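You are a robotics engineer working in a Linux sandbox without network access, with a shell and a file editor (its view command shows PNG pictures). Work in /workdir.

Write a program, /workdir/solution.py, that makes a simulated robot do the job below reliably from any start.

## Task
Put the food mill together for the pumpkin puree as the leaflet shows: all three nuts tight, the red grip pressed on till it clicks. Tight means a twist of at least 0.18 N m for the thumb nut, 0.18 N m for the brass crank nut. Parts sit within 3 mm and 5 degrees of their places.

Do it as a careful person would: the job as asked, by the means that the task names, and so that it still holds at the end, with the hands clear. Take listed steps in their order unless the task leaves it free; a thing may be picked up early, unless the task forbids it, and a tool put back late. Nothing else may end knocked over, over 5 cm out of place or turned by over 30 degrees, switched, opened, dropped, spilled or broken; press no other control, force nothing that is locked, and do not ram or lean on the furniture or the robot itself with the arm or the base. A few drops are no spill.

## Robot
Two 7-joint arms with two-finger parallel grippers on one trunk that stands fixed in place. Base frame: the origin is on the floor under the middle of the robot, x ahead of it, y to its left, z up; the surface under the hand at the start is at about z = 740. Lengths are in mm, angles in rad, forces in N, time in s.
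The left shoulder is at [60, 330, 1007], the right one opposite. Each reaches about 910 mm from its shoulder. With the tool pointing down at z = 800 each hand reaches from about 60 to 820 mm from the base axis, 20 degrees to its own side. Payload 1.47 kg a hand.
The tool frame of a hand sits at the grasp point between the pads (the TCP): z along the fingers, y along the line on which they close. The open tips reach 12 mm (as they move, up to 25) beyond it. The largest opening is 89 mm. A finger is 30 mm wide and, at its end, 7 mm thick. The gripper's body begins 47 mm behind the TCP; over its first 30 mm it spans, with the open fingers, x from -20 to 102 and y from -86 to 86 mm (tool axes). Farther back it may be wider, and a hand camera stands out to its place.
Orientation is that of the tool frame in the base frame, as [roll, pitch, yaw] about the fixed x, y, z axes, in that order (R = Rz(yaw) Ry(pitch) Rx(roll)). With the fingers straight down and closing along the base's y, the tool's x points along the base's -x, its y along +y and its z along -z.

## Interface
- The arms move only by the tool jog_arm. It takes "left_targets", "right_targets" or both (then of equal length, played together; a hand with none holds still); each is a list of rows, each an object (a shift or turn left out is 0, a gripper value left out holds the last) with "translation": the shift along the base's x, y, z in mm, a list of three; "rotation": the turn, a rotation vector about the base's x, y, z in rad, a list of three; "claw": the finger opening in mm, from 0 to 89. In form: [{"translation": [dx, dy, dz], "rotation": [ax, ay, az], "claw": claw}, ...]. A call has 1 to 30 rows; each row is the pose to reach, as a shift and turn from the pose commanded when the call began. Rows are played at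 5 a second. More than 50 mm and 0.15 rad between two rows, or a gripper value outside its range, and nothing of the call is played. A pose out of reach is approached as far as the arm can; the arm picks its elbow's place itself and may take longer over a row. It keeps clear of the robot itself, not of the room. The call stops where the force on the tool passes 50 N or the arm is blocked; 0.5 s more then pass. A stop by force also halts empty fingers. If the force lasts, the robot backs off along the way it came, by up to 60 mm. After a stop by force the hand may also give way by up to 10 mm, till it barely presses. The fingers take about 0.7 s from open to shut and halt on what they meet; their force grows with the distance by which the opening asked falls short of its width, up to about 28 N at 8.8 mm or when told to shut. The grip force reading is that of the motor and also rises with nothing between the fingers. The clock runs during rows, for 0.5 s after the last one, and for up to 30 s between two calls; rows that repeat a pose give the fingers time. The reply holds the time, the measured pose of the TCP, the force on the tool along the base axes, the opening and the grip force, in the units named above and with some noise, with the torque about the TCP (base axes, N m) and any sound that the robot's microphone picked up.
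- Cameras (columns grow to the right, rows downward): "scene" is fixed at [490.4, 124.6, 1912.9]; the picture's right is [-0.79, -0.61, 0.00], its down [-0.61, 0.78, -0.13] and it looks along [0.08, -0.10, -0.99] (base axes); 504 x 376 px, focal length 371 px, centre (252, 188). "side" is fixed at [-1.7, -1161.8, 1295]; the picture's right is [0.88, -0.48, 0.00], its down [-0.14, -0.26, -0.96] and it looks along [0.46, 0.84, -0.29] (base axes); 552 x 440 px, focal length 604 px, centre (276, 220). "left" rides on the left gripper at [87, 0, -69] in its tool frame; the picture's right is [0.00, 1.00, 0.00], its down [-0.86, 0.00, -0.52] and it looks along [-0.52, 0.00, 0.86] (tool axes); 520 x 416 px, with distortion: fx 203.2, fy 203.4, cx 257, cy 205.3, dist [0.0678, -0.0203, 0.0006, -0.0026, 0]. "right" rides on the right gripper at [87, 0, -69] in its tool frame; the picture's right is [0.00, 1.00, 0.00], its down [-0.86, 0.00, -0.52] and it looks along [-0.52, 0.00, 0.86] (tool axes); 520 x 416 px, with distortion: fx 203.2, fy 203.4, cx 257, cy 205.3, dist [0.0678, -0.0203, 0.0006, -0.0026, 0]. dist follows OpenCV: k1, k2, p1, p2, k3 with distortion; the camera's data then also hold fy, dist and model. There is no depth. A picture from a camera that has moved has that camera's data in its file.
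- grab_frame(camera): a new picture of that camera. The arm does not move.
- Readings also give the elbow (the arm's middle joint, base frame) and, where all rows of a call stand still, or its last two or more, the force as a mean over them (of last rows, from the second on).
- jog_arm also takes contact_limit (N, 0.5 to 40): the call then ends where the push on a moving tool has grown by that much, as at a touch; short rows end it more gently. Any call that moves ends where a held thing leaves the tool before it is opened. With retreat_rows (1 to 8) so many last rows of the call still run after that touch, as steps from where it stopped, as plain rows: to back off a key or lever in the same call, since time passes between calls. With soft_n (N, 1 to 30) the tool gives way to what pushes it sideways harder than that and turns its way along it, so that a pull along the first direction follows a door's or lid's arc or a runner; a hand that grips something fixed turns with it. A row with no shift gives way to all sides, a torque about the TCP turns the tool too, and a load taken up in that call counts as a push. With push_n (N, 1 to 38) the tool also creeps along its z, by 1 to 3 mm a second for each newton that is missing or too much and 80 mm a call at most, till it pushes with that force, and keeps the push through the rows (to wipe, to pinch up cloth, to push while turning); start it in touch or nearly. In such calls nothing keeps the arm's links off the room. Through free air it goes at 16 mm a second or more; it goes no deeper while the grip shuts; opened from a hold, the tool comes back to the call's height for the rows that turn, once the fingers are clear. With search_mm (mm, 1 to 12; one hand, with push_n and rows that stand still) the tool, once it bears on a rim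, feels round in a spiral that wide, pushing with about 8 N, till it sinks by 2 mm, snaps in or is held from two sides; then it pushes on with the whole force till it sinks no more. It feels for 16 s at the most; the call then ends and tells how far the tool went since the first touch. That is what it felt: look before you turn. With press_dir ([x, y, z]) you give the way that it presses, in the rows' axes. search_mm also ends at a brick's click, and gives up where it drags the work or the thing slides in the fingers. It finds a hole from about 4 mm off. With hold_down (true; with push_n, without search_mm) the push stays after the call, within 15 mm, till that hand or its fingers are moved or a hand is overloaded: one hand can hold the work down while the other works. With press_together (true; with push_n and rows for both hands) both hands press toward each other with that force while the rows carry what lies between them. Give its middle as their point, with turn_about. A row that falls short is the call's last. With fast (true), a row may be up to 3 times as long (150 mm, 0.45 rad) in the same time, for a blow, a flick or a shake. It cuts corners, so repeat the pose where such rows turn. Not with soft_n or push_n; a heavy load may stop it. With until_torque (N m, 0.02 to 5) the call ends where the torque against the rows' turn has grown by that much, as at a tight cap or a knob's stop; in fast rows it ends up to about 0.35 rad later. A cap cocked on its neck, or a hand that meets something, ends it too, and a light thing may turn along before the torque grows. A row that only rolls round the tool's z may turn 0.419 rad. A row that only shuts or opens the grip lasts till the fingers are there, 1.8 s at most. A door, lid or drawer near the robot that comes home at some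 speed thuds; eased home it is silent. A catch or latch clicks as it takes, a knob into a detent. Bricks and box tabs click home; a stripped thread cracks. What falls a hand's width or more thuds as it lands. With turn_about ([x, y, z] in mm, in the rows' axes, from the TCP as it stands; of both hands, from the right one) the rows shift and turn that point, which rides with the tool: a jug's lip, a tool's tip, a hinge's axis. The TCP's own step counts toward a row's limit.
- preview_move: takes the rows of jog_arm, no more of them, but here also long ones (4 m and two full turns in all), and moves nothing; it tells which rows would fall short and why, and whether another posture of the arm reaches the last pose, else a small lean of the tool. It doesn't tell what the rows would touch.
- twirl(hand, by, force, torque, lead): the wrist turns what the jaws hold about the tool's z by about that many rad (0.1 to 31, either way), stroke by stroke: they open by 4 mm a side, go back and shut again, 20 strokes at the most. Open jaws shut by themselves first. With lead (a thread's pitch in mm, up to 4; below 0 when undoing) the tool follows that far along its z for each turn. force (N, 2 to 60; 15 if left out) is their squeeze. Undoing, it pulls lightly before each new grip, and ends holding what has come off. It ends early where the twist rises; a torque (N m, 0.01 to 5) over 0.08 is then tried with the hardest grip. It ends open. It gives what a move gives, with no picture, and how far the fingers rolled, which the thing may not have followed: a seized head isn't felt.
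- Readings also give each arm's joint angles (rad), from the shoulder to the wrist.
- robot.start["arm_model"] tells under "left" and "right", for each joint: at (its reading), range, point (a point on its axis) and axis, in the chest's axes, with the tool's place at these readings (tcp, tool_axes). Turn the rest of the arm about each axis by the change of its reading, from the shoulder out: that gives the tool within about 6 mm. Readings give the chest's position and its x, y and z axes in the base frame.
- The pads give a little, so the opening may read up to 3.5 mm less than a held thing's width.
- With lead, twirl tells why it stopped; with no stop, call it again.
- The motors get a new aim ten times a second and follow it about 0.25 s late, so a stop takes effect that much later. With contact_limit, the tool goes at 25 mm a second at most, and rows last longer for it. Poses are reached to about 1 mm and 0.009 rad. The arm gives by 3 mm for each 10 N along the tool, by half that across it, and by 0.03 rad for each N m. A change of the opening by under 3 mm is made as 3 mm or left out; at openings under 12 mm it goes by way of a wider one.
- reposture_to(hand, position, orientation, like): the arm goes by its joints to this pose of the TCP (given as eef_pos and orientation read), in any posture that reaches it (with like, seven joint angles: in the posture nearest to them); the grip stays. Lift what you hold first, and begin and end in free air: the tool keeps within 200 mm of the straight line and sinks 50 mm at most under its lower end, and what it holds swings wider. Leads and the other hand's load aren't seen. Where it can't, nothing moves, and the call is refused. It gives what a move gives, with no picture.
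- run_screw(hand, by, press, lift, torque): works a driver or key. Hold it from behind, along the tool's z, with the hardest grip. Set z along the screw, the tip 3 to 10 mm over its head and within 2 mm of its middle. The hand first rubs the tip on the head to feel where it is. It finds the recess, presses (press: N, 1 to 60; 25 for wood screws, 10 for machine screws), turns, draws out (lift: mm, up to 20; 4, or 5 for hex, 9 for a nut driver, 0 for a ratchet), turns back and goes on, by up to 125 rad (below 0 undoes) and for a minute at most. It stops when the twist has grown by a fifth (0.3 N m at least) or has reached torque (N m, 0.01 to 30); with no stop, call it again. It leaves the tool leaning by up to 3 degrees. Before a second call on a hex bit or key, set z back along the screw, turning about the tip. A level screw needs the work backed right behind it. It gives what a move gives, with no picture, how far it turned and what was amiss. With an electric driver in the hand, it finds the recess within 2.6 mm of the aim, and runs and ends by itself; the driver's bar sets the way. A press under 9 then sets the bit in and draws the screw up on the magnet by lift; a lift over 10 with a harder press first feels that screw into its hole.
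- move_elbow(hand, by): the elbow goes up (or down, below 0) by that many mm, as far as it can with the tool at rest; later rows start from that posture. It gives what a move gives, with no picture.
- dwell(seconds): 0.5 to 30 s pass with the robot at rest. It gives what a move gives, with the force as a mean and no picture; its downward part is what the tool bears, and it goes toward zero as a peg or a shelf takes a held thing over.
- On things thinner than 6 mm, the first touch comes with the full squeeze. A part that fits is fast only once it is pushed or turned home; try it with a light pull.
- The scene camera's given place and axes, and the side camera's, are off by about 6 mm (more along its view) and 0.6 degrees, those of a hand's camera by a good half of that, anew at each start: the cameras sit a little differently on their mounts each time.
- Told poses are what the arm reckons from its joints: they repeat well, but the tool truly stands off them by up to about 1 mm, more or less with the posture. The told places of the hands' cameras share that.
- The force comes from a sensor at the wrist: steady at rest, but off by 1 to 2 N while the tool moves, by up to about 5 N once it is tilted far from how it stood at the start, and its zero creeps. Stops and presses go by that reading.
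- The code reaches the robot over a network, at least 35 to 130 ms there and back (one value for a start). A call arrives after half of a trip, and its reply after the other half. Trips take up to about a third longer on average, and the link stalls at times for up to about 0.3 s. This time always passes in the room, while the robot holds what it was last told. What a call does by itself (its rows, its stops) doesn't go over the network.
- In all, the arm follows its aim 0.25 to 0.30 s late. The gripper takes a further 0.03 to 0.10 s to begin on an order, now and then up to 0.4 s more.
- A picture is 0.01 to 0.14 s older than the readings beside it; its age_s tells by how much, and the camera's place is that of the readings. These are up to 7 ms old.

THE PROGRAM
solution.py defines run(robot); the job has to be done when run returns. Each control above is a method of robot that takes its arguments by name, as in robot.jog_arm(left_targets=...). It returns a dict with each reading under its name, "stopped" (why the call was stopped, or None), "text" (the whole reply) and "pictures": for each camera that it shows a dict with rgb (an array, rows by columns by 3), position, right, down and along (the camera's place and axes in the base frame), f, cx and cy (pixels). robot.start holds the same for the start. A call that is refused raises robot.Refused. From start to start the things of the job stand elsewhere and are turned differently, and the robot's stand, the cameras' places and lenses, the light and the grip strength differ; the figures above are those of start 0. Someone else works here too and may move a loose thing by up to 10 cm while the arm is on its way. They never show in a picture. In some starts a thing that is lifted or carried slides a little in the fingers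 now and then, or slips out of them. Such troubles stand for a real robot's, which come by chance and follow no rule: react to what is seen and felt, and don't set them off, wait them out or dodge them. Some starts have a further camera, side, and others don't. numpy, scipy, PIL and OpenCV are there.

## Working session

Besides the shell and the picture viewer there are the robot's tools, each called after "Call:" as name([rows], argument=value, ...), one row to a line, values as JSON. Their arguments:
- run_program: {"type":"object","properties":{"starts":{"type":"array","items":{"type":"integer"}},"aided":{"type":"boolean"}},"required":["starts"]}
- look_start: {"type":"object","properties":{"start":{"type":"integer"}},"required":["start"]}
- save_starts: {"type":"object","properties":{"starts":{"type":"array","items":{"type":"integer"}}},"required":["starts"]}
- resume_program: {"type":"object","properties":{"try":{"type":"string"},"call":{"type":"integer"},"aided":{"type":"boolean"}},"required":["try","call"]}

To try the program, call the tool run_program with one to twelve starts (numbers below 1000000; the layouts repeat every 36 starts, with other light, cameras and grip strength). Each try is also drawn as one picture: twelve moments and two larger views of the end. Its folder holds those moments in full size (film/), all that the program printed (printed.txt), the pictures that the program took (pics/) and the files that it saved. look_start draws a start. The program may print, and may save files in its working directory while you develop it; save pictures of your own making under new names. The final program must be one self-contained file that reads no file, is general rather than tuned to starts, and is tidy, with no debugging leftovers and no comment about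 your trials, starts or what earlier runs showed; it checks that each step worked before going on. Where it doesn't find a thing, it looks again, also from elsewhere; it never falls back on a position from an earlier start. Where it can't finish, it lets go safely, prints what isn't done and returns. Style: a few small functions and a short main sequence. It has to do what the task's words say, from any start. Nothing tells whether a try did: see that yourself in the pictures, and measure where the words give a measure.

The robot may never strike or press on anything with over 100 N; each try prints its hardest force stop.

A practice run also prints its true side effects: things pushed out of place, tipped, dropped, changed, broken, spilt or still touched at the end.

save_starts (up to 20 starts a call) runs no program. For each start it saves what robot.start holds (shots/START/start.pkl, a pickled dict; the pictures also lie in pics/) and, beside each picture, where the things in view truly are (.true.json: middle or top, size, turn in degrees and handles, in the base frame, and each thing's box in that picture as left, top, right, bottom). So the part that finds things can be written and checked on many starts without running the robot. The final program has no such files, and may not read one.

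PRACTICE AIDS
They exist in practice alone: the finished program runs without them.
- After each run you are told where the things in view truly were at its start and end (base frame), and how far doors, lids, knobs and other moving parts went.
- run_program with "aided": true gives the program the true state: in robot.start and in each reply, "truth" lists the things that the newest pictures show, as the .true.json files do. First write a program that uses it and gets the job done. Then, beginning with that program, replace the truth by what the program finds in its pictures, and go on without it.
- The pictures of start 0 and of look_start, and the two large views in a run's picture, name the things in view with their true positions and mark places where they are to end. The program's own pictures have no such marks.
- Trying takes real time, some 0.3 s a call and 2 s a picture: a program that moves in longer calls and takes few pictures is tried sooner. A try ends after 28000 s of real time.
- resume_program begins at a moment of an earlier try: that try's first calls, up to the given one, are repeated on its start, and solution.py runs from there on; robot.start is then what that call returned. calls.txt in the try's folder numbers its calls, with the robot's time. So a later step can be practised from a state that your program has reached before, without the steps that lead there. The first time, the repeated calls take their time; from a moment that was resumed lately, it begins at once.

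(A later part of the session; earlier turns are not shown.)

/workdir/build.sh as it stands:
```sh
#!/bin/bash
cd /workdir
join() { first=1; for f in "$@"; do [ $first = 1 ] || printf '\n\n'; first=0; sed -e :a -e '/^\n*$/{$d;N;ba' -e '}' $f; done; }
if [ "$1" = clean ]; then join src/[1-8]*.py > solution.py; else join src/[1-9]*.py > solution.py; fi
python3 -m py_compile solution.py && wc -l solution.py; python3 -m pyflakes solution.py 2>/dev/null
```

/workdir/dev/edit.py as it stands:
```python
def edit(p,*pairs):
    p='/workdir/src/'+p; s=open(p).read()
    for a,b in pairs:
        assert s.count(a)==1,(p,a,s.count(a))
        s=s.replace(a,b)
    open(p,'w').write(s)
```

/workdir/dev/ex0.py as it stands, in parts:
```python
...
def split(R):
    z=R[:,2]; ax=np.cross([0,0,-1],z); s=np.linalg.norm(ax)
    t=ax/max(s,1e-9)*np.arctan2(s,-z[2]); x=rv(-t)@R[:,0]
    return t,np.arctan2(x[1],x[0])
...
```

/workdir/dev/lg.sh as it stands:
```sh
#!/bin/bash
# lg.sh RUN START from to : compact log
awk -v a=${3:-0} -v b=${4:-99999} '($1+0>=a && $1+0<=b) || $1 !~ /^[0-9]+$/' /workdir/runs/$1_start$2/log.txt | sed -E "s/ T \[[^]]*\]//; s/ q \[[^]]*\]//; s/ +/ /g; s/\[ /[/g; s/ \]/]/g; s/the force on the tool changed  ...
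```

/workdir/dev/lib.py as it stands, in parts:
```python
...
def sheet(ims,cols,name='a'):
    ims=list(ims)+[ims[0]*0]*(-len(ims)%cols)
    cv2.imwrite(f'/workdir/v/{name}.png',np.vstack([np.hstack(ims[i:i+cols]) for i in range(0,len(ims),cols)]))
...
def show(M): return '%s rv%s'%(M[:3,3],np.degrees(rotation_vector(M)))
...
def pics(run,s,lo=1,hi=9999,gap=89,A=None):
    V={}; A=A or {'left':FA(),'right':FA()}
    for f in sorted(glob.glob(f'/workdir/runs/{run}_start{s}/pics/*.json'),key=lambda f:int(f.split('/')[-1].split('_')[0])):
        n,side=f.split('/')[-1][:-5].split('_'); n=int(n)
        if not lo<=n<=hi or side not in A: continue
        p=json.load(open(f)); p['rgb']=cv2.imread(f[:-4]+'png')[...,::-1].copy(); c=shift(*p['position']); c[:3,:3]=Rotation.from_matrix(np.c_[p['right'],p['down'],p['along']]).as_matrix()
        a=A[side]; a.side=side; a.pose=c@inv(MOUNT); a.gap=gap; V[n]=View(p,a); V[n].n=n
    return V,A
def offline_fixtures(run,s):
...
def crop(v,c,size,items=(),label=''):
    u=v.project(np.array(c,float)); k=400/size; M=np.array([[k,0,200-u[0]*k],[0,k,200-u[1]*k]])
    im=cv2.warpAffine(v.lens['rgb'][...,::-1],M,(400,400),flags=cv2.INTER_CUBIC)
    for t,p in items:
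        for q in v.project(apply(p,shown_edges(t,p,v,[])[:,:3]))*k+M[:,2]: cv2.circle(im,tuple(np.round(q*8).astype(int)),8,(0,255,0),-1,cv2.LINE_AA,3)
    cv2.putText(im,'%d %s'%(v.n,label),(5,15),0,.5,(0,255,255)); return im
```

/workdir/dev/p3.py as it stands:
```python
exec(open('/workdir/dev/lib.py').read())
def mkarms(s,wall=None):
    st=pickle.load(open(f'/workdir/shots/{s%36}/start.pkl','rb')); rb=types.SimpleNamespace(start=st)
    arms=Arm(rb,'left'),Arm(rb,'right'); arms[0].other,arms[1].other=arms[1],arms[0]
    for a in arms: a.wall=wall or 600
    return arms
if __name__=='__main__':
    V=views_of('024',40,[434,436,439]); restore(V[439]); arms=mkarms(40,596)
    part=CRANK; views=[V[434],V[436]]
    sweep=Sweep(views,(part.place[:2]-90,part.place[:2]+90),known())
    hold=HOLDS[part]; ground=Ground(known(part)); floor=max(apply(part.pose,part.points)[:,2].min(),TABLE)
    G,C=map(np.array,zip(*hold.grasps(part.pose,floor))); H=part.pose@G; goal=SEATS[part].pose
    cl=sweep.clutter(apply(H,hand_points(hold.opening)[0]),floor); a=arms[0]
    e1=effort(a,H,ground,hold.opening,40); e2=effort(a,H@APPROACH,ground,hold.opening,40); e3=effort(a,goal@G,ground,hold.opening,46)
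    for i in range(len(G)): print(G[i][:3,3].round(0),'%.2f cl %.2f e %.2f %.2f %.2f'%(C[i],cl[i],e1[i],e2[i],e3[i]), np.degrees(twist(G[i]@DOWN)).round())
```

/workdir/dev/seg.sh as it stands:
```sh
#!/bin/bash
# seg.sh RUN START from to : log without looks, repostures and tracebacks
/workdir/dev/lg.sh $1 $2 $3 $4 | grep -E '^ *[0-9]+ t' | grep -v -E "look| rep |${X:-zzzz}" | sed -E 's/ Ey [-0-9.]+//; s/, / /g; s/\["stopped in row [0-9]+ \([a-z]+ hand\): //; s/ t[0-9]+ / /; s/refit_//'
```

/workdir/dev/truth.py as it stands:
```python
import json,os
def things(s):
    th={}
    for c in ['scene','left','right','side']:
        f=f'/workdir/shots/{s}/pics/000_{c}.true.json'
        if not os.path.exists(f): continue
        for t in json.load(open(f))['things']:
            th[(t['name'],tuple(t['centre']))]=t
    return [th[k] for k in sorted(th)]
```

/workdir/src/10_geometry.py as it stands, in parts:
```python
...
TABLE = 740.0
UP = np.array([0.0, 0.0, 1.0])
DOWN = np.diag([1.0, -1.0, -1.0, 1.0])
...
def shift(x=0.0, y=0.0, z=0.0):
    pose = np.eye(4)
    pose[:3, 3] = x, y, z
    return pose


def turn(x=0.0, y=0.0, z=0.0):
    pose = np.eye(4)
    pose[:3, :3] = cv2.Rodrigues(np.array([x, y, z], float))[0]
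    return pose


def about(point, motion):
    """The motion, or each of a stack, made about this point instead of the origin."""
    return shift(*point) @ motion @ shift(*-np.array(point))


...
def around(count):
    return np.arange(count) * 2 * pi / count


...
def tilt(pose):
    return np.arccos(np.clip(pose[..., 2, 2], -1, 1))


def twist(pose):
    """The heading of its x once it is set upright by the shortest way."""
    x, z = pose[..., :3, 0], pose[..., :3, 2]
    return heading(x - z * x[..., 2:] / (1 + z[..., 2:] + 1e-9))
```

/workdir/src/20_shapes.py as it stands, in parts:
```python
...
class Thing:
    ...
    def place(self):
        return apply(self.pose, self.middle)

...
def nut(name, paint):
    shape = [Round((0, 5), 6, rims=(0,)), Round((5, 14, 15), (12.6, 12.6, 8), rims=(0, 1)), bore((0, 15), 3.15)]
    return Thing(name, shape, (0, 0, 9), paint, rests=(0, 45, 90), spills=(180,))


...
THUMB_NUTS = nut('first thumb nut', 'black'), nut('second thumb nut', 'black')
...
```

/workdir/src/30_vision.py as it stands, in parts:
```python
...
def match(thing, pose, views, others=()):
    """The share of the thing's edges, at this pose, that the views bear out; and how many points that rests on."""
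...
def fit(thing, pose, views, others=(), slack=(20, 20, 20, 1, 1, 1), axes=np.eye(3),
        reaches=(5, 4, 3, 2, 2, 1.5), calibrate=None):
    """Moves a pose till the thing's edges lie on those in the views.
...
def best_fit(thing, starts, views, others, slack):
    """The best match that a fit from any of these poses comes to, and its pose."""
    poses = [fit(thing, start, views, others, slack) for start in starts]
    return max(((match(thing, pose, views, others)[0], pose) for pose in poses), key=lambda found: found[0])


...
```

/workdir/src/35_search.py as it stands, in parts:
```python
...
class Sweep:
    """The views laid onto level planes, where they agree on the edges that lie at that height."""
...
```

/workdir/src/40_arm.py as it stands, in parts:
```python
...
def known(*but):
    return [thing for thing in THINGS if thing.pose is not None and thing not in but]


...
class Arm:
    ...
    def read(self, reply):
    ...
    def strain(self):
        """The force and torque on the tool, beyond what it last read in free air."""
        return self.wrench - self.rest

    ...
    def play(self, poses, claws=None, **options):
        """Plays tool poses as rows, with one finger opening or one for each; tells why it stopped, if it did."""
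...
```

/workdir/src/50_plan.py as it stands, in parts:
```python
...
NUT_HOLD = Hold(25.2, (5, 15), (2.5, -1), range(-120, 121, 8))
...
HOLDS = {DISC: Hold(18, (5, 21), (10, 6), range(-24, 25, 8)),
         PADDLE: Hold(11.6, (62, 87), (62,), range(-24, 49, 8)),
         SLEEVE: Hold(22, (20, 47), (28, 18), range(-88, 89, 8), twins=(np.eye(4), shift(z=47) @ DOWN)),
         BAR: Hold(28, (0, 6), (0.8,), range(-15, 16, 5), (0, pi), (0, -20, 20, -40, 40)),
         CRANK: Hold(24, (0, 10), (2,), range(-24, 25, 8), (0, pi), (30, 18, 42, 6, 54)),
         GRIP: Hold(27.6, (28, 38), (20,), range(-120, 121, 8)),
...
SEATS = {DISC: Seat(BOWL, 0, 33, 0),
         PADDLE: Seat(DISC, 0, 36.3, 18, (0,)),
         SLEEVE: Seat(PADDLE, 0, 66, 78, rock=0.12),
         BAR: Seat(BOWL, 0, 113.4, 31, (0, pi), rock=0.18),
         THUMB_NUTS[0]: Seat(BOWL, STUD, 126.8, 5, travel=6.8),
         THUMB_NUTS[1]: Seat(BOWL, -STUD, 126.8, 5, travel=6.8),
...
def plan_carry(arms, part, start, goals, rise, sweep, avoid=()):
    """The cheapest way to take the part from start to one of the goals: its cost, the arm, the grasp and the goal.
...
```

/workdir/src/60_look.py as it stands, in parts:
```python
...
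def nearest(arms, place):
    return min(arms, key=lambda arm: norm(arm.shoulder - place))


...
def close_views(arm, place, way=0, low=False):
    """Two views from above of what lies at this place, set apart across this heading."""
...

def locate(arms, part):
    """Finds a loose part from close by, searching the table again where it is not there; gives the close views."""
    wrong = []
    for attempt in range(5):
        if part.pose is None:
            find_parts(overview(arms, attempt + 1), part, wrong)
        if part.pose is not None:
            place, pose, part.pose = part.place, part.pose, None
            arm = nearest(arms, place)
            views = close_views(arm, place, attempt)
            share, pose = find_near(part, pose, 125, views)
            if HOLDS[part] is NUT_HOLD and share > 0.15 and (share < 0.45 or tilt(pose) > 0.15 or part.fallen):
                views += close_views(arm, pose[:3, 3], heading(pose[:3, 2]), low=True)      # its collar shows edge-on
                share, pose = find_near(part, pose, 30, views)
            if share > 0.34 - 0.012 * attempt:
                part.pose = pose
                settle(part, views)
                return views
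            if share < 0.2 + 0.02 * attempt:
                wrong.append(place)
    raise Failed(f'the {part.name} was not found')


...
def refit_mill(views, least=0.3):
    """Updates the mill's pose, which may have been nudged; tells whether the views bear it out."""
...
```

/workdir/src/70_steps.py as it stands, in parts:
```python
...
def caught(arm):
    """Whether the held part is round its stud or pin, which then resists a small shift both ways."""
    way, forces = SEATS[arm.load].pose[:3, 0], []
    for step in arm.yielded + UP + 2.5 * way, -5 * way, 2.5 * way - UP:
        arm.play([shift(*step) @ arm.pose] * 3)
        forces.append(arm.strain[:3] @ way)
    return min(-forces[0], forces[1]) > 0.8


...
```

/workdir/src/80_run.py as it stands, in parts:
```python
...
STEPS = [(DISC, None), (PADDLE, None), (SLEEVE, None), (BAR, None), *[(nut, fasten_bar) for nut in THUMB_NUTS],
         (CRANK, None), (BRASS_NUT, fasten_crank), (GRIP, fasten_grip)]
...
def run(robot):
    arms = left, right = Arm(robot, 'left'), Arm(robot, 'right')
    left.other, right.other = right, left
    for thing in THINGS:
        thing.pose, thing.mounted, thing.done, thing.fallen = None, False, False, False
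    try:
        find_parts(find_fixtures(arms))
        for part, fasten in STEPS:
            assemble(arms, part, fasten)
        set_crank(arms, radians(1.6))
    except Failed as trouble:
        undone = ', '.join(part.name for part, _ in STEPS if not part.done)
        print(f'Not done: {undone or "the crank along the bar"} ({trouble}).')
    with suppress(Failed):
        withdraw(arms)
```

```bash
cd /workdir; export OMP_NUM_THREADS=1
cat > dev/n10.py <<'E'
exec(open('/workdir/dev/lib.py').read())
V,A=pics(sys.argv[1],sys.argv[2],int(sys.argv[3]),int(sys.argv[4]),gap=28)
for n,v in V.items(): print(n,v.arm.side[0],v.tool[:3,3].round(1),'lean %.0f yaw %.0f'%(np.degrees(tilt(v.tool@DOWN)),np.degrees(twist(v.tool@DOWN))),end=' | ')
E
python dev/n10.py 043 116 600 900; echo; python dev/n10.py 043 109 440 680
```

```text
607 l [614.9 -63.  935.2] lean 0 yaw 18 | 617 r [ 542.7 -142.8  956. ] lean 26 yaw -0 | 619 r [542.4  17.9 956. ] lean 26 yaw 0 | 624 l [553.8 237.6 955.8] lean 26 yaw 0 | 626 l [553.9  78.4 955.9] lean 26 yaw 0 | 629 l [627.8 185.2 822.1] lean 12 yaw 70 | 637 l [ 596.  -117.4  953.5] lean 72 yaw -34 | 640 l [ 598.3 -118.9  935.4] lean 72 yaw -33 | 669 l [ 590.6 -119.3  950. ] lean 73 yaw -34 | 671 l [ 596.5 -119.3  935.5] lean 71 yaw -33 | 685 l [ 596.2 -121.3  949.3] lean 71 yaw -32 | 687 l [ 597.9 -121.7  937. ] lean 65 yaw -32 | 700 l [629.8 173.9 791.7] lean 20 yaw 70 | 711 r [ 540.4 -142.3  956.4] lean 26 yaw -0 | 713 r [541.1  16.3 956.3] lean 26 yaw 0 | 715 r [540.6  18.5 956.1] lean 26 yaw 0 | 717 r [ 541.1 -142.2  956. ] lean 26 yaw 0 | 722 l [555.8 237.4 955.6] lean 26 yaw 0 | 724 l [556.7  77.1 955.7] lean 26 yaw 0 | 727 l [623.  183.6 824.5] lean 16 yaw 67 | 735 l [ 610.6 -115.8  954.2] lean 72 yaw -36 | 737 l [ 609.7 -116.3  935.2] lean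 72 yaw -36 | 749 l [ 611.1 -119.5  950. ] lean 72 yaw -36 | 751 l [ 610.7 -117.5  936.4] lean 71 yaw -36 | 758 l [ 611.5 -119.1  950. ] lean 72 yaw -36 | 760 l [ 610.8 -117.9  936.3] lean 71 yaw -35 | 776 l [631.7 169.8 796.5] lean 17 yaw 65 | 787 r [ 540.5 -142.2  956.6] lean 26 yaw 0 | 789 r [541.   18.9 956.1] lean 26 yaw 0 | 791 r [541.4  18.3 957.2] lean 26 yaw 0 | 793 r [ 541.  -141.7  956.5] lean 26 yaw 0 | 798 l [559.  234.3 955.6] lean 26 yaw -0 | 800 l [559.2  75.5 955.8] lean 25 yaw 0 | 803 l [622.9 184.6 825.2] lean 19 yaw 64 | 811 l [ 609.2 -115.4  955.3] lean 72 yaw -35 | 813 l [ 609.3 -116.5  936.2] lean 72 yaw -35 | 825 l [ 609.  -117.6  948. ] lean 71 yaw -35 | 827 l [ 609.2 -117.   936.4] lean 73 yaw -35 | 835 l [ 608.9 -118.2  959.5] lean 73 yaw -35 | 840 r [ 624.  -126.7  971.7] lean 0 yaw 15 | 849 r [ 541.1 -141.5  972.2] lean 26 yaw 0 | 851 r [540.5  18.8 972.6] lean 26 yaw 0 | 862 r [ 541.  -142.3  971.4] lean 26 yaw 0 | 865 r [541.   18.2 971. ] lean 26 yaw 0 | 
447 l [667.1  40.7 922.6] lean 0 yaw -25 | 452 r [ 589.7 -138.5  943.4] lean 26 yaw -0 | 454 r [589.4  22.5 943.5] lean 26 yaw -0 | 459 l [573.2 393.1 942.7] lean 26 yaw -0 | 461 l [573.8 232.6 943. ] lean 26 yaw 0 | 465 l [608.9 319.  834.5] lean 16 yaw -12 | 471 l [661.8 -71.3 939.1] lean 16 yaw -88 | 473 l [660.3 -70.5 918.9] lean 17 yaw -88 | 478 l [660.7 -70.7 936. ] lean 17 yaw -88 | 483 r [ 749.3 -260.6  944.1] lean 32 yaw -0 | 485 r [ 750.8 -418.9  944. ] lean 32 yaw -0 | 489 r [ 819.8 -340.5  820.1] lean 24 yaw -6 | 495 r [658.4 -66.3 938.3] lean 24 yaw 77 | 499 r [665.1 -63.9 923.5] lean 25 yaw 77 | 506 r [660.9 -62.7 941.6] lean 25 yaw 76 | 510 r [664.1 -64.  921.3] lean 25 yaw 76 | 518 r [661.9 -62.6 942.2] lean 25 yaw 76 | 522 r [664.9 -63.9 921.2] lean 25 yaw 75 | 533 r [ 842.1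 -340.6  803.5] lean 25 yaw -8 | 543 r [ 591.2 -135.8  943.7] lean 26 yaw -0 | 545 r [591.   23.  944.1] lean 26 yaw -0 | 547 r [ 750.  -259.2  943.7] lean 32 yaw -0 | 549 r [ 749.6 -419.7  944.3] lean 32 yaw -0 | 552 r [ 824.2 -340.8  818.9] lean 24 yaw 6 | 558 r [660.7 -64.7 938.3] lean 24 yaw 77 | 562 r [664.1 -66.3 923.7] lean 25 yaw 77 | 574 r [659.  -65.8 952.1] lean 25 yaw 77 | 577 r [ 591.7 -137.3  961. ] lean 26 yaw -0 | 579 r [591.3  23.5 962.3] lean 26 yaw -0 | 590 r [ 591.2 -137.   962.7] lean 26 yaw 0 | 592 r [591.5  22.6 962. ] lean 26 yaw 0 | 598 r [ 643.2 -191.8  902.4] lean 77 yaw 74 | 603 l [656.1 -55.4 939.8] lean 16 yaw -33 | 
```

```bash
cd /workdir; export OMP_NUM_THREADS=1
cat > dev/n11.py <<'E'
exec(open('/workdir/dev/lib.py').read())
V,A=pics('043',116,600,900,gap=28)
ims=[crop(V[n],(615,-127,885),170) for n in (637,640,735,737,825,827)]
V,A=pics('043',109,480,580,gap=24)
ims+=[crop(V[n],(660,-58,890),110) for n in (495,499,558)]
sheet(ims,3)
E
python dev/n11.py; awk '{printf "%s:%s ",$1,$2; if($4=="grab_frame") print "LOOK"}' runs/043_start116/calls.txt | tail -42 | head -36
```

```text
568:928.0 569:930.1 570:932.3 571:933.9 572:934.1 LOOK
573:936.4 574:936.5 LOOK
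575:941.0 576:942.9 577:943.0 LOOK
578:947.2 579:948.6 580:950.2 581:951.7 582:953.4 583:955.4 584:956.5 585:956.6 LOOK
586:959.6 587:959.8 LOOK
588:961.1 589:963.0 590:964.2 591:966.1 592:969.7 593:971.0 594:972.8 595:976.5 596:977.8 597:979.4 598:983.1 599:984.4 600:986.0 601:989.7 602:991.0 603:992.7 604:996.5 605:997.9 606:999.6 607:1003.3 608:1004.5 609:1006.4 610:1008.9 611:1010.1 612:1011.4 613:1012.8 614:1014.3 615:1014.4 LOOK
616:1017.1 617:1017.2 LOOK
618:1018.5 619:1020.3 620:1021.5 621:1023.4 622:1027.0 623:1028.5 624:1029.8 625:1031.6 626:1033.8 627:1035.1 628:1036.4 629:1037.7 630:1039.1 631:1039.3 LOOK
632:1041.8 633:1041.9 LOOK
634:1043.2 635:1045.8 636:1047.1 637:1048.4 638:1049.6 639:1051.1 640:1052.2 641:1054.3 642:1056.1 643:1057.7 644:1059.0 645:1060.3 646:1060.5 LOOK
647:1063.0 648:1064.7 649:1066.5 650:1068.2 651:1069.5 652:1071.8 653:1073.2 654:1076.1 655:1077.9 656:1078.0 LOOK
657:1080.2 658:1080.4 LOOK
659:1083.3 660:1083.5 LOOK
661:1085.0 662:1085.1 LOOK
663:1087.7 664:1089.7 665:1091.7 666:1092.8 667:1093.0 LOOK
668:1094.6 669:1094.8 LOOK
670:1097.6 671:1099.2 672:1099.4 LOOK
673:1103.5 674:1105.0 675:1106.5 676:1108.2 677:1110.0 678:1112.1 679:1113.2 680:1113.3 LOOK
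681:1116.4 682:1116.6 LOOK
683:1117.8 684:1119.6 685:1120.9 686:1122.7 687:1126.4 688:1127.7 689:1129.0 690:1130.3 691:1131.6 692:1133.0 693:1133.2 LOOK
694:1135.9 695:1136.0 LOOK
696:1137.3 697:1139.8 698:1141.1 699:1142.4 700:1143.7 701:1145.1 702:1145.3 LOOK
703:1148.0 704:1148.1 LOOK
705:1149.5 706:1151.3 707:1152.6 708:1154.2 709:1157.9 710:1159.6 711:1160.9 712:1162.2 713:1163.5 714:1165.0 715:1166.1 716:1168.0 717:1169.8 718:1171.2 719:1172.5 720:1172.7 LOOK
721:1175.3 722:1177.0 723:1178.7 724:1180.3 725:1181.6 726:1183.9 727:1185.4 728:1187.4 729:1188.5 730:1188.6 LOOK
731:1190.0 732:1190.2 LOOK
733:1192.2 734:1192.4 LOOK
735:1193.9 736:1194.0 LOOK
737:1196.7 738:1198.6 739:1200.7 740:1201.8 741:1201.9 LOOK
742:1204.2 743:1204.3 LOOK
744:1207.4 745:1209.2 746:1209.3 LOOK
747:1213.5 748:1214.7 749:1216.2 750:1217.8 751:1219.7 752:1221.8 753:1222.9 754:1223.1 LOOK
755:1226.2 756:1226.3 LOOK
757:1227.6 758:1229.5 759:1230.8 760:1232.8 761:1236.5 762:1237.7 763:1239.0 764:1240.3 765:1241.5 766:1243.0 767:1243.1 LOOK
768:1245.4 769:1245.5 LOOK
770:1246.9 771:1249.4 772:1250.7 773:1252.0 774:1253.2 775:1254.9 776:1256.5 777:1256.7 LOOK
```

View /workdir/v/a.png

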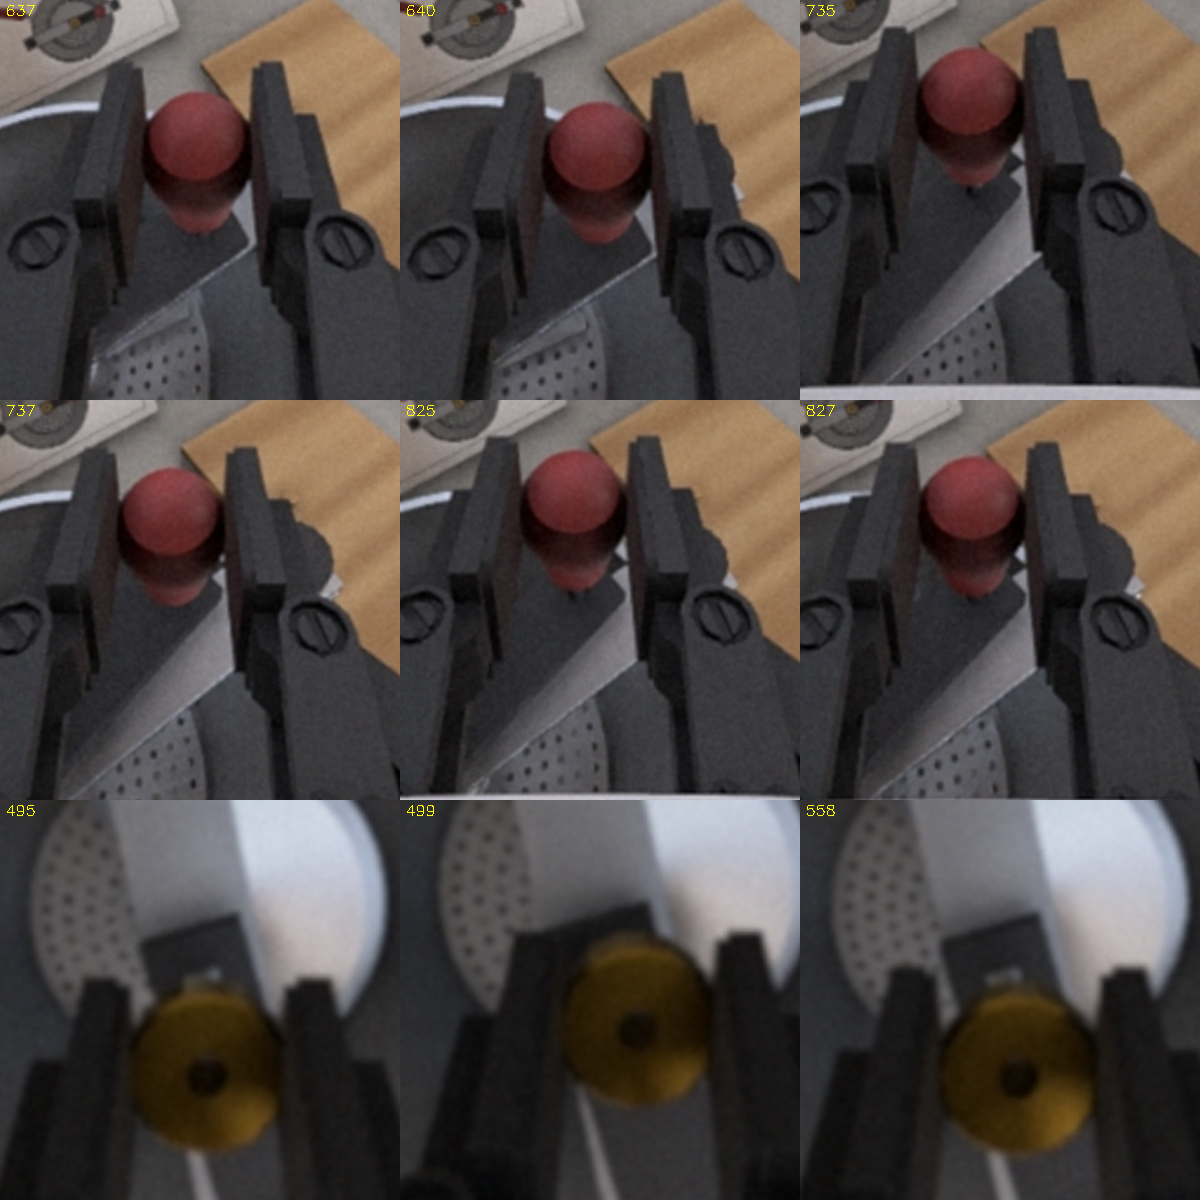

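```bash
cd /workdir; export OMP_NUM_THREADS=1
cat > dev/n12.py <<'E'
import glob,re,numpy as np
for f in sorted(glob.glob('/workdir/runs/0[34]*/log.txt')):
    L=open(f,errors='ignore').read().split('\n')
    for i,l in enumerate(L):
        m=re.search(r'= caught (\w+) (.*)',l)
        if not m or ('grip' not in m[2] and m[1]=='True'): continue
        F=[np.array(eval(re.search(r'F (\[[^]]*\])',x)[1])) for x in L[i-3:i]]
        P=[np.array(re.search(r'\[([^]]*)\] \[([^]]*)\] F',x)[1].split(),float) for x in L[i-3:i]]
        O=re.search(r'\[([^]]*)\] \[([^]]*)\] F',L[i-1])[2]
        ab=re.search(r'above (\S+)',L[i-5])
        print(f[14:27],l.split()[0],m[1],m[2][:5],'above',ab and ab[1],'F',F[0],F[1],'d',(P[1]-P[0]).round(1),'ori',O)
E
python dev/n12.py
```

```text
036_start47/l 746 True red g above -3.2 F [ 1.2  3.7 -4. ] [ 1.4 -0.8 -2.5] d [-0.6  2.9  0.5] ori -177.9   53.4   91.4
036_start53/l 666 False red g above -4.1 F [1.6 0.4 0.2] [ 1.6  0.2 -0.3] d [0.1 5.2 0. ] ori  174.5   64.4 -170.2
036_start53/l 684 False red g above -4.4 F [1.8 0.5 0.3] [1.8 0.2 0.2] d [ 0.3  4.9 -0.2] ori  175.    64.6 -166.3
036_start53/l 699 False red g above -5.0 F [1.9 0.7 1.2] [ 2.3 -1.3  2.2] d [-0.4  3.5  0.9] ori  173.5   64.4 -163.5
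036_start53/l 779 True red g above -2.0 F [ 0.9  3.4 -0.1] [ 2.  -0.6  0.3] d [-1.4  2.5  1.6] ori -178.2  -72.2  -31.1
036_start62/l 689 True red g above -2.4 F [-0.9  2.4  0.3] [-1.3 -0.7  1.2] d [0.3 2.7 0.4] ori 178.8 -71.6 -33. 
036_start67/l 659 False red g above -2.8 F [-0.1  0.1 -0.1] [-0.4  0.4 -0.2] d [-0.5  5.1  0. ] ori 179.5  -7.7 -57.2
036_start67/l 699 False red g above -0.0 F [-0.4  0.8 -0.4] [ 0.5 -2.4  0.1] d [-1.4  1.9  1. ] ori 179.2  -6.9 -46.4
036_start67/l 733 False red g above -3.0 F [-0.2  0.3 -0.1] [-0.2  0.6 -0.1] d [-1.5  4.8  0.6] ori 179.3  -5.1 -41.1
036_start67/l 777 True red g above -1.6 F [-1.7  3.  -0.2] [-0.1 -0.3 -0.3] d [-2.   2.3  1. ] ori 179.6 -16.5 -33.8
036_start69/l 665 False red g above -4.8 F [ 0.5 -0.1  0.9] [ 0.3 -2.6  1.5] d [-0.3  3.   1.3] ori 178.2  61.6 103.5
036_start69/l 680 False red g above -3.9 F [ 0.9 -0.5  0.4] [ 0.4 -2.3  0.8] d [0.1 4.4 0. ] ori 177.7  61.8 102.8
036_start69/l 692 False red g above -4.7 F [ 0.3 -0.9  0.3] [ 0.5 -1.1  0.5] d [0.3 5.  0. ] ori 179.5  62.3 104.7
036_start69/l 753 True red g above -2.4 F [ 0.   1.7 -0.3] [ 1.  -2.1  0.5] d [-1.   2.4  0.9] ori 176.7  30.1  98.4
036_start75/l 667 True red g above -6.2 F [-0.4  1.3  0. ] [-0.8 -2.9  0.5] d [-0.5  3.1  1. ] ori 179.8  55.8  61.4
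037_start77/l 852 False brass above -0.5 F [-0.7  0.3 -3. ] [-0.6 -2.8 -0.1] d [0.3 2.9 2.4] ori -179.8   -8.4  -33.3
037_start77/l 863 False brass above -0.5 F [ 0.  -0.6 -2.4] [-0.4 -3.  -0.5] d [0.4 2.9 2. ] ori -179.3   -8.6  -32.9
037_start77/l 1103 True red g above -4.1 F [0.5 2.2 1.5] [ 0.4 -2.   1.5] d [-0.1  3.4  0.6] ori -178.3  -80.7    6.9
037_start79/l 718 True red g above -3.2 F [-1.9 -1.1  0. ] [-2.3 -6.1  0.7] d [-0.3  2.8  0.9] ori -179.1  -80.   -65. 
037_start80/l 660 True red g above -4.2 F [1.  2.8 0.2] [ 0.7 -0.7  0.6] d [-0.1  2.6  1. ] ori -178.4  -73.   -34.7
037_start81/l 652 True red g above -2.7 F [ 0.6  1.4 -0.2] [ 0.5 -2.8  0.4] d [-0.3  2.9  0.2] ori 175.4 -80.9  17.4
037_start83/l 698 False red g above -2.9 F [-0.2 -0.1  0.5] [-0.3 -0.3  0.5] d [0.  5.4 0. ] ori -178.9  -65.    11.5
037_start83/l 707 False red g above -2.4 F [-0.4 -0.1  0.3] [-0.1 -0.3  0.1] d [0.6 4.8 0.9] ori 179.1 -62.9  13.1
037_start83/l 716 False red g above -1.9 F [-0.2  0.2  0.4] [-0.4  0.2  0.3] d [ 0.2  4.  -0.3] ori 179.5 -62.7  13.2
037_start83/l 789 True red g above -2.3 F [-0.8  0.8  0.7] [-0.5 -2.7  1.1] d [0.3 3.1 0.2] ori -178.7  -71.6  -19.5
037_start84/l 697 False red g above -3.7 F [ 0.7 -0.1 -0.4] [ 0.2  0.1 -0.6] d [ 0.1  5.3 -0.1] ori 180.  -73.3  10.7
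037_start84/l 706 True red g above -2.2 F [ 0.6  1.  -0.5] [ 1.3 -2.2 -0.1] d [-0.6  3.3  0.7] ori -179.4  -72.9   22.6
037_start85/l 726 False red g above -5.8 F [ 0.9  0.2 -1. ] [ 0.8  0.7 -0.7] d [0.8 5.2 0.1] ori  175.8   72.7 -112.7
037_start85/l 833 False red g above -5.9 F [ 0.7  0.  -0.9] [ 0.6  0.2 -0.6] d [-0.4  5.4 -0.4] ori  177.6   71.4 -120.2
037_start85/l 842 False red g above -5.3 F [ 0.6  0.4 -0.7] [ 0.5  0.1 -0.6] d [0.1 5.3 0. ] ori  177.9   70.6 -120.5
037_start85/l 851 False red g above -5.6 F [ 0.5  0.4 -0.1] [ 0.5 -0.1 -0.6] d [-0.6  5.2  0.8] ori  177.2   70.5 -120.9
037_start85/l 916 False red g above -5.1 F [ 0.6  0.1 -0.5] [ 0.5  0.1 -0.7] d [-1.8  4.6 -0.1] ori  179.6   71.  -103.5
037_start85/l 925 False red g above -5.0 F [ 0.5  0.4 -0.7] [ 0.3  0.4 -0.6] d [-1.   4.9 -0.1] ori -178.8   71.1 -109.2
037_start85/l 934 False red g above -5.2 F [ 0.4  0.2 -0.3] [ 0.5  0.5 -0.5] d [-1.4  5.1  0. ] ori  179.3   70.4 -112.8
037_start85/l 1001 False red g above -5.4 F [ 0.3  0.3 -0.4] [ 0.4  0.  -0.5] d [-2.2  4.  -0.1] ori  178.7   72.1 -111.1
042_start111/ 461 False brass above -0.4 F [ 0.6  4.3 -1.5] [-0.2 -0.4 -2.1] d [0.6 2.  0. ] ori 179.9  -8.2  27.1
042_start111/ 685 True red g above -0.3 F [-1.9  1.3 -0.2] [-2.  -2.2  0.5] d [0.7 3.2 0.2] ori 178.9 -71.7  72.4
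042_start119/ 645 False red g above -1.2 F [-1.8  2.2 -0.4] [-2. -1.  0.] d [0.2 3.8 0.1] ori 177.4 -73.   72.3
042_start119/ 654 False red g above -1.1 F [-1.9  1.8 -0.3] [-2.3 -1.2  0.3] d [0.5 3.  0.4] ori 176.7 -73.4  75.5
042_start119/ 663 True red g above -0.9 F [-1.9  2.7 -0.4] [-2.  -0.6 -0.1] d [0.1 3.1 0.2] ori 176.6 -74.   73.6
042_start121/ 481 False brass above 1.4 F [ 1.4 -0.2 -0.8] [ 0.  -3.  -0.8] d [ 1.3  1.7 -0.4] ori -180.   -45.2   35.3
042_start121/ 720 False red g above -5.0 F [ 0.7  2.2 -1.6] [ 0.  -1.8 -0.7] d [0.  2.7 1.6] ori -179.   -74.1  -55.8
042_start121/ 733 True red g above -4.7 F [ 0.6  1.8 -1.2] [ 0.3 -1.6 -0.6] d [0.  2.7 1.1] ori -178.1  -74.1  -56.1
042_start87/l 726 True red g above -1.1 F [ 0.8  0.7 -0.9] [ 0.7 -2.8 -0.2] d [1.4 2.4 0.2] ori 179.1 -65.   28.4
```

```bash
cd /workdir; W=150 dev/seg.sh 042 119 635 646 | grep -v -E "mill|match"; echo; W=150 dev/seg.sh 042 121 708 721 | grep -v -E "mill|match"; echo;  W=150 dev/seg.sh 042 111 452 461 | grep -v -E "mill|match"; echo; W=150 dev/seg.sh 037 77 843 852 | grep -v -E "mill|match"
```

```text
 637 . r 2 [598.3 -145.3 957.3] [-179.5 -72. 69.4] F [-1.9 1.8 0.0] g 28.1 
 638 = load from [-35. -0.7 31.6] moved [-0.4 -0.9 -0.2] [0.1 -0.3 1.] red grip [603.6 -127. 934.9] y-80.0 t1.0
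 638 = part True m0.56/65 crank [606.2 -93.2 876.] y-94.1 t0.1
 639 . r 11 {cl: 4} [598.8 -144.9 936.9] [178. -72.8 72.7] F [-2.1 1.7 -0.1] g 28.1 
 640 = load from [-35.4 -1.6 31.4] moved [-0.5 -0.3 -0.2] [-0. -0.2 -0.2] red grip [603.8 -126.4 914.3] y-79.1 t0.2
 640 = part True m0.62/53 crank [606.6 -93.4 875.9] y-95.0 t0.1
 641 . r 2 [598.5 -144.8 937.8] [177.5 -72.4 72.2] F [-2.0 1.6 -0.2] g 28.1 
 642 . r 9 {cl: 4} [599.2 -145.4 917.4] [177.3 -73. 72.4] F [-1.8 1.8 0.1] g 28.1 TOUCH
 642 = lower True above -1.2
 642 > caught 
 643 . r 3 [599.4 -147.7 918.3] [177.4 -73. 72.3] F [-1.8 2.2 -0.4] g 28.1 
 644 . r 3 [599.6 -143.9 918.4] [177.2 -72.8 72.3] F [-2.0 -1.0 0.0] g 28.1 
 645 . r 3 [599.7 -145.3 917.7] [177.4 -73. 72.3] F [-2.1 1.4 1.3] g 28.1 
 645 = caught False red grip
 646 . r 4 [598.9 -145.3 951.4] [177.5 -72.9 72.2] F [-2.2 1.7 -0.4] g 28.1 

 708 . l 2 [581.7 -56.6 955.6] [177.5 -72.3 -50.4] F [0.2 -0.9 -0.5] g 28.1 
 709 = load from [-34.9 -0.2 29.8] moved [-3.2 2.1 -0.3] [-0. -0.2 -0.4] red grip [589.9 -71.2 931.4] y97.4 t0.7
 709 = part True m0.46/40 crank [595.2 -38.7 876.] y-99.6 t0.0
 710 . l 9 {cl: 4} [581.6 -56.6 939.7] [180. -72.5 -55.1] F [0.1 -1.0 -0.6] g 27.7 
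 711 = load from [-38.1 1.9 29.5] moved [-1. -0.3 -0.8] [-0. -1.1 -0.3] red grip [589.5 -70.6 914.8] y95.1 t1.0
 711 = part False m0.30/19 crank [595.2 -38.7 876.] y-99.6 t0.0
 712 . l 2 [581.6 -56.7 939.8] [-178.4 -73.4 -56.1] F [0.1 -1.1 -0.8] g 27.7 
 713 . l 9 {cl: 4} [581.5 -57.2 929.] [-179.9 -73.7 -54.7] F [0.0 -1.1 0.2] g 27.7 TOUCH
 713 > pass_rim above 8.3
 714 . l 3 [581.7 -56.9 933.2] [-179.8 -73.6 -55.3] F [0.2 -0.9 -0.6] g 27.7 
 715 . l 6 {cl: 4} [581.6 -56.8 929.] [-179.6 -74. -55.5] F [0.1 -0.8 0.1] g 27.7 TOUCH
 716 . l 15 {'push_n': 4} [582. -58.6 916.1] [-179.4 -74.4 -55.8] F [-0.3 -2.3 3.0] g 27.7 
 716 = pass_rim True above -4.6
 717 . l 3 {cl: 4} [582. -59.3 915.7] [-179.1 -74.2 -55.7] F [0.1 -1.3 0.3] g 27.7 TOUCH
 717 = lower True above -5.0
 717 > caught 
 718 . l 3 [581.9 -60.5 916.] [-178.4 -73.9 -56.2] F [0.7 2.2 -1.6] g 27.7 
 719 . l 3 [581.9 -57.8 917.6] [-179.2 -74.2 -55.7] F [0.0 -1.8 -0.7] g 27.7 
 720 . l 3 [582. -59.9 915.9] [-179. -74.1 -55.8] F [0.6 -0.8 -0.9] g 27.7 
 720 = caught False red grip
 721 . l 4 [582. -59.5 954.4] [-179.1 -74.1 -55.8] F [0.1 -0.9 -0.7] g 27.7 

 452 = load from [-1.7 0.3 28.6] moved [0.9 -0.2 0.1] [-0. -0.1 -0.] brass nut [598. 30.1 916.6] y12.4 t0.4
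 453 . r 2 [595. 25.9 918.2] [179.8 -8. 27.1] F [-0.4 0.6 -0.3] g 24.2 
 454 . r 9 {cl: 4} [595.4 26.3 913.] [179.8 -8.1 27.1] F [-0.6 0.3 0.6] g 24.2 TOUCH
 455 . r 1 [594.8 25.8 923.] [179.8 -8.1 27.1] F [-0.3 0.4 -0.6] g 24.2 
 455 = gauge brass nut [597.8 27.1 901.5] y11.9 t0.3
 456 = load from [-0.8 0.2 29.2] moved [0.2 -0.2 0.] [-0. -0.1 -0.] brass nut [597.9 27.4 901.5] y11.9 t0.3
 457 . r 2 [594.3 29.8 919.2] [-179.5 -8.5 26.9] F [-0.4 0.4 0.0] g 24.2 
 458 . r 11 {cl: 4} [593.9 30.5 907.6] [179.9 -8.2 27.1] F [-0.6 0.7 0.5] g 24.2 TOUCH
 458 = lower True above -0.4
 458 > caught 
 459 . r 3 [593.4 29.8 907.5] [-179.9 -8.4 27.2] F [0.6 4.3 -1.5] g 24.2 
 460 . r 3 [594. 31.8 907.5] [179.7 -8.1 27.1] F [-0.2 -0.4 -2.1] g 24.2 
 461 . r 3 [593.9 30.7 907.5] [179.9 -8.2 27.1] F [-0.2 0.8 -0.7] g 24.2 
 461 = caught False brass nut

 843 = load from [-0.7 1.3 29.9] moved [-0.2 -0. -0.] [-0.1 -0. -0.] brass nut [656.8 38.3 901.6] y26.7 t0.2
 844 . l 2 [657.8 44.8 919.] [-179.6 -8.1 -32.9] F [-0.2 -0.5 -0.5] g 23.9 
 845 . l 11 {cl: 4} [658. 44.4 913.9] [-179.6 -8.1 -32.9] F [0.1 -0.4 0.7] g 23.9 TOUCH
 845 > pass_rim above 5.2
 846 . l 2 [656.3 44.5 916.4] [-179.7 -8.6 -32.8] F [0.0 -0.4 -0.4] g 23.9 
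 847 . l 5 {cl: 4} [657.8 45. 913.9] [-179.8 -8.9 -33.3] F [-0.3 -0.5 0.3] g 23.9 TOUCH
 848 . l 16 {'push_n': 4} [657.9 44.8 909.2] [-179.8 -8.9 -33.3] F [0.0 -0.7 -0.7] g 23.9 
 848 = pass_rim True above 0.5
 849 . l 6 {cl: 4} [657.8 44.5 908.2] [-179.9 -8.9 -33.3] F [-0.2 -1.1 0.4] g 23.9 TOUCH
 849 = lower True above -0.5
 849 > caught 
 850 . l 3 [658.1 42.6 908.9] [-179.7 -8.2 -33.3] F [-0.7 0.3 -3.0] g 23.9 
 851 . l 3 [658.4 45.5 911.3] [-179.9 -8.5 -33.4] F [-0.6 -2.8 -0.1] g 23.9 
 852 . l 3 [658.4 44.4 908.7] [-179.8 -8.4 -33.3] F [0.0 -0.8 -0.7] g 23.9 
 852 = caught False brass nut
```

```bash
cd /workdir; export OMP_NUM_THREADS=1
cat > /tmp/e.py <<'E'
exec(open('dev/edit.py').read())
edit('70_steps.py',("""    way, forces = SEATS[arm.load].pose[:3, 0], []
    for step in arm.yielded + UP + 2.5 * way, -5 * way, 2.5 * way - UP:
        arm.play([shift(*step) @ arm.pose] * 3)
        forces.append(arm.strain[:3] @ way)
    return min(-forces[0], forces[1]) > 0.8
""","""    along, back, forces = SEATS[arm.load].pose[:3, 0], arm.yielded + UP, []
    for way in along, -along:
        for reach in 2.5, 4.5:
            arm.play([shift(*back + reach * way) @ arm.pose] * 3)
            back, force = -reach * way, -arm.strain[:3] @ way
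            if force > 0.8:
                break
        forces.append(force)
    arm.play([shift(*back - UP) @ arm.pose] * 3)
    return min(forces) > 0.8
"""))
edit('60_look.py',("""def locate(arms, part):
    \"\"\"Finds a loose part from close by, searching the table again where it is not there; gives the close views.\"\"\"
    wrong = []
""","""def cocked(nut, views):
    \"\"\"Whether the views show the nut askew on the tip of its thread; if so, it is taken to be there.\"\"\"
    starts = [SEATS[nut].pose @ about(nut.middle, turn(0.4 * cos(way), 0.4 * sin(way))) for way in around(8)]
    share, pose = best_fit(nut, starts, views, known(nut), (5, 5, 5, 0.3, 0.3, 0.3))
    nut.pose = pose if share > 0.5 else None
    return share > 0.5


def locate(arms, part):
    \"\"\"Finds a loose part from close by, searching the table again where it is not there; gives the close views.\"\"\"
    if HOLDS[part] is NUT_HOLD and part.pose is not None and part.place[2] > TABLE + 100:
        views = close_views(nearest(arms, part.place), part.place)
        if cocked(part, views):
            return views
    wrong = []
"""))
edit('80_run.py',("radians(1.6)","radians(1.2)"))
E
python /tmp/e.py
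cat > dev/n7.py <<'E'
exec(open('/workdir/dev/p3.py').read().split("if __name__")[0])
views,A=offline_fixtures('043',97); arms=mkarms(97,596); part=THUMB_NUTS[1]
V,A=pics('043',97,445,460,gap=89,A=A); print(list(V))
for p,_ in STEPS[:5]: p.pose=SEATS[p].home; p.mounted=True
print(refit_mill([V[445],V[447]]), SEATS[THUMB_NUTS[0]].pose[:3,3], SEATS[part].pose[:3,3])
for ns in (445,447),(452,454):
    vs=[V[n] for n in ns]; print(cocked(part,vs), part.pose is not None and (show(part.pose),match(part,part.pose,vs,known(part))))
    if part.pose is None: continue
    sweep=Sweep(vs,(part.place[:2]-90,part.place[:2]+90),known()); seat=SEATS[part]
    r=plan_carry(arms,part,part.pose,np.array([seat.pose@turn(z=s) for s in seat.spins]),seat.entry+25,sweep); print(r[0],r[1].side,show(part.pose@r[2]@DOWN),show(r[3]@r[2]@DOWN))
V,A=pics('043',97,239,242,gap=89,A=A); THUMB_NUTS[0].mounted=False; THUMB_NUTS[0].pose=None
E
python dev/n7.py; for f in runs/04[2]*/log.txt runs/037*/log.txt; do grep -a -n "" $f | awk '/= fasten_grip/{p=1} p&&/refit_part.* (crank|paddle)/{printf "%s ", $(NF-1)} p&&/refit_mill/{printf "| %s ", $(NF-1)} END{print ""}'; done
```

```text
leaflet 0.69 [830.34 -23.45 741.5 ] rv[ 0.   -0.   -1.35]
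leaflet 0.76 [ 833.71 -660.24  741.5 ] rv[-0.    0.   -0.02]
[445, 447, 452, 454, 457]
True [ 656.38 -165.38  866.8 ] [669.16  46.24 866.8 ]
False False
False False
```

```bash
cd /workdir; export OMP_NUM_THREADS=1
cat > /tmp/e.py <<'E'
exec(open('dev/edit.py').read())
edit('60_look.py',("SEATS[nut].pose @ about(nut.middle, turn(0.4 * cos(way), 0.4 * sin(way))) for way","SEATS[nut].pose @ turn(0.4 * cos(way), 0.4 * sin(way)) for way"))
E
python /tmp/e.py
cat >> dev/n7.py <<'E'
V,A=pics('043',97,445,460,gap=89,A=A); vs=[V[445],V[447]]
for way in around(8):
    q=fit(part,SEATS[part].pose@turn(.4*cos(way),.4*sin(way)),vs,known(part),(5,5,5,.3,.3,.3)); print(show(q),match(part,q,vs,known(part)))
E
python dev/n7.py
```

```text
leaflet 0.69 [830.34 -23.45 741.5 ] rv[ 0.   -0.   -1.35]
leaflet 0.76 [ 833.71 -660.24  741.5 ] rv[-0.    0.   -0.02]
[445, 447, 452, 454, 457]
True [ 656.38 -165.38  866.8 ] [669.16  46.24 866.8 ]
True ('[668.77  46.58 867.01] rv[ 28.15 -12.04 -82.2 ]', (np.float64(0.6966011729257455), 114))
0.8733006726125347 left [662.27  43.1  894.43] rv[   4.97    3.53 -158.52] [663.1   48.26 894.47] rv[ -3.87 -23.79 -18.18]
True ('[666.85  45.74 867.42] rv[ 28.6   -4.67 -85.31]', (np.float64(0.5930960470299212), 120))
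0.8892653963091727 left [658.6   39.21 895.  ] rv[  9.44 -24.95  32.44] [671.82  45.35 896.19] rv[  0.    -0.   -18.46]
[668.77  46.58 867.01] rv[ 28.15 -12.04 -82.2 ] (np.float64(0.6966011729257455), 114)
[668.89  46.75 867.17] rv[ 30.   -11.11 -85.1 ] (np.float64(0.6904067563401787), 112)
[666.12  48.41 862.86] rv[  9.71  23.51 -89.55] (np.float64(0.20775881960200837), 113)
[672.17  44.01 868.82] rv[  6.15  10.33 -94.33] (np.float64(0.13520579391717752), 114)
[668.91  46.07 865.17] rv[-21.04  21.99 -91.56] (np.float64(0.15891848081123247), 117)
[670.94  45.97 865.8 ] rv[-23.93  -4.93 -91.1 ] (np.float64(0.10439979205348841), 122)
[668.35  47.09 866.2 ] rv[-25.33 -19.98 -91.98] (np.float64(0.13243421504772915), 122)
[667.72  44.65 867.78] rv[  0.57 -22.74 -95.23] (np.float64(0.19435493988086208), 118)
```

```bash
cd /workdir; cp solution.py solution_043.py; ./build.sh clean; python -c "import ast;ast.parse(open('solution.py').read())"; diff solution_043.py solution.py
```

```text
1815 solution.py
500c500
< LEAFLET_AREA = (680, -800), (960, 300)
---
> LEAFLET_AREAS = ((680, -350), (960, 300)), ((680, -800), (960, -350))
578c578
<     return any(norm(middle - other.place) < 300 if thing in LEAFLETS and other in LEAFLETS
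---
>     return any(norm(middle - other.place) < 445 if thing in LEAFLETS and other in LEAFLETS
1263,1264c1263,1264
<     for leaflet in LEAFLETS:
<         share, pose = find(leaflet, Sweep(views, LEAFLET_AREA, known()), known(), 2, FLAT)
---
>     for leaflet, area in zip(LEAFLETS, LEAFLET_AREAS):
>         share, pose = find(leaflet, Sweep(views, area, known()), known(), 2, FLAT)
1298a1299,1306
> def cocked(nut, views):
>     """Whether the views show the nut askew on the tip of its thread; if so, it is taken to be there."""
>     starts = [SEATS[nut].pose @ turn(0.4 * cos(way), 0.4 * sin(way)) for way in around(8)]
>     share, pose = best_fit(nut, starts, views, known(nut), (5, 5, 5, 0.3, 0.3, 0.3))
>     nut.pose = pose if share > 0.5 else None
>     return share > 0.5
> 
> 
1300a1309,1312
>     if HOLDS[part] is NUT_HOLD and part.pose is not None and part.place[2] > TABLE + 100:
>         views = close_views(nearest(arms, part.place), part.place)
>         if cocked(part, views):
>             return views
1399,1400c1411,1413
<     for index, (slide, swing) in enumerate([(0, 0), *product((0, 4, 8), (0, -0.2, 0.2))]):
<         start = shift(z=-slide) @ pads @ turn(y=swing) @ inv(pads) @ part.pose
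---
>     slips = [(0, 0), *product((0, 4, 8), (0, -0.2, 0.2))]
>     for aside, (index, (slide, swing)) in product((0, -3, 3), enumerate(slips)):
>         start = shift(z=-slide) @ pads @ shift(aside) @ turn(y=swing) @ inv(pads) @ part.pose
1403c1416
<         results.append((match(part, pose, [view])[0] - 0.06 * bool(index), pose))
---
>         results.append((match(part, pose, [view])[0] - 0.06 * bool(index) - 0.01 * abs(aside), pose))
1512,1516c1525,1534
<     way, forces = SEATS[arm.load].pose[:3, 0], []
<     for step in arm.yielded + UP + 2.5 * way, -5 * way, 2.5 * way - UP:
<         arm.play([shift(*step) @ arm.pose] * 3)
<         forces.append(arm.strain[:3] @ way)
<     return min(-forces[0], forces[1]) > 0.8
---
>     along, back, forces = SEATS[arm.load].pose[:3, 0], arm.yielded + UP, []
>     for way in along, -along:
>         for reach in 2.5, 4.5:
>             arm.play([shift(*back + reach * way) @ arm.pose] * 3)
>             back, force = -reach * way, -arm.strain[:3] @ way
>             if force > 0.8:
>                 break
>         forces.append(force)
>     arm.play([shift(*back - UP) @ arm.pose] * 3)
>     return min(forces) > 0.8
1792c1810
<         set_crank(arms, radians(1.6))
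---
>         set_crank(arms, radians(1.2))
```

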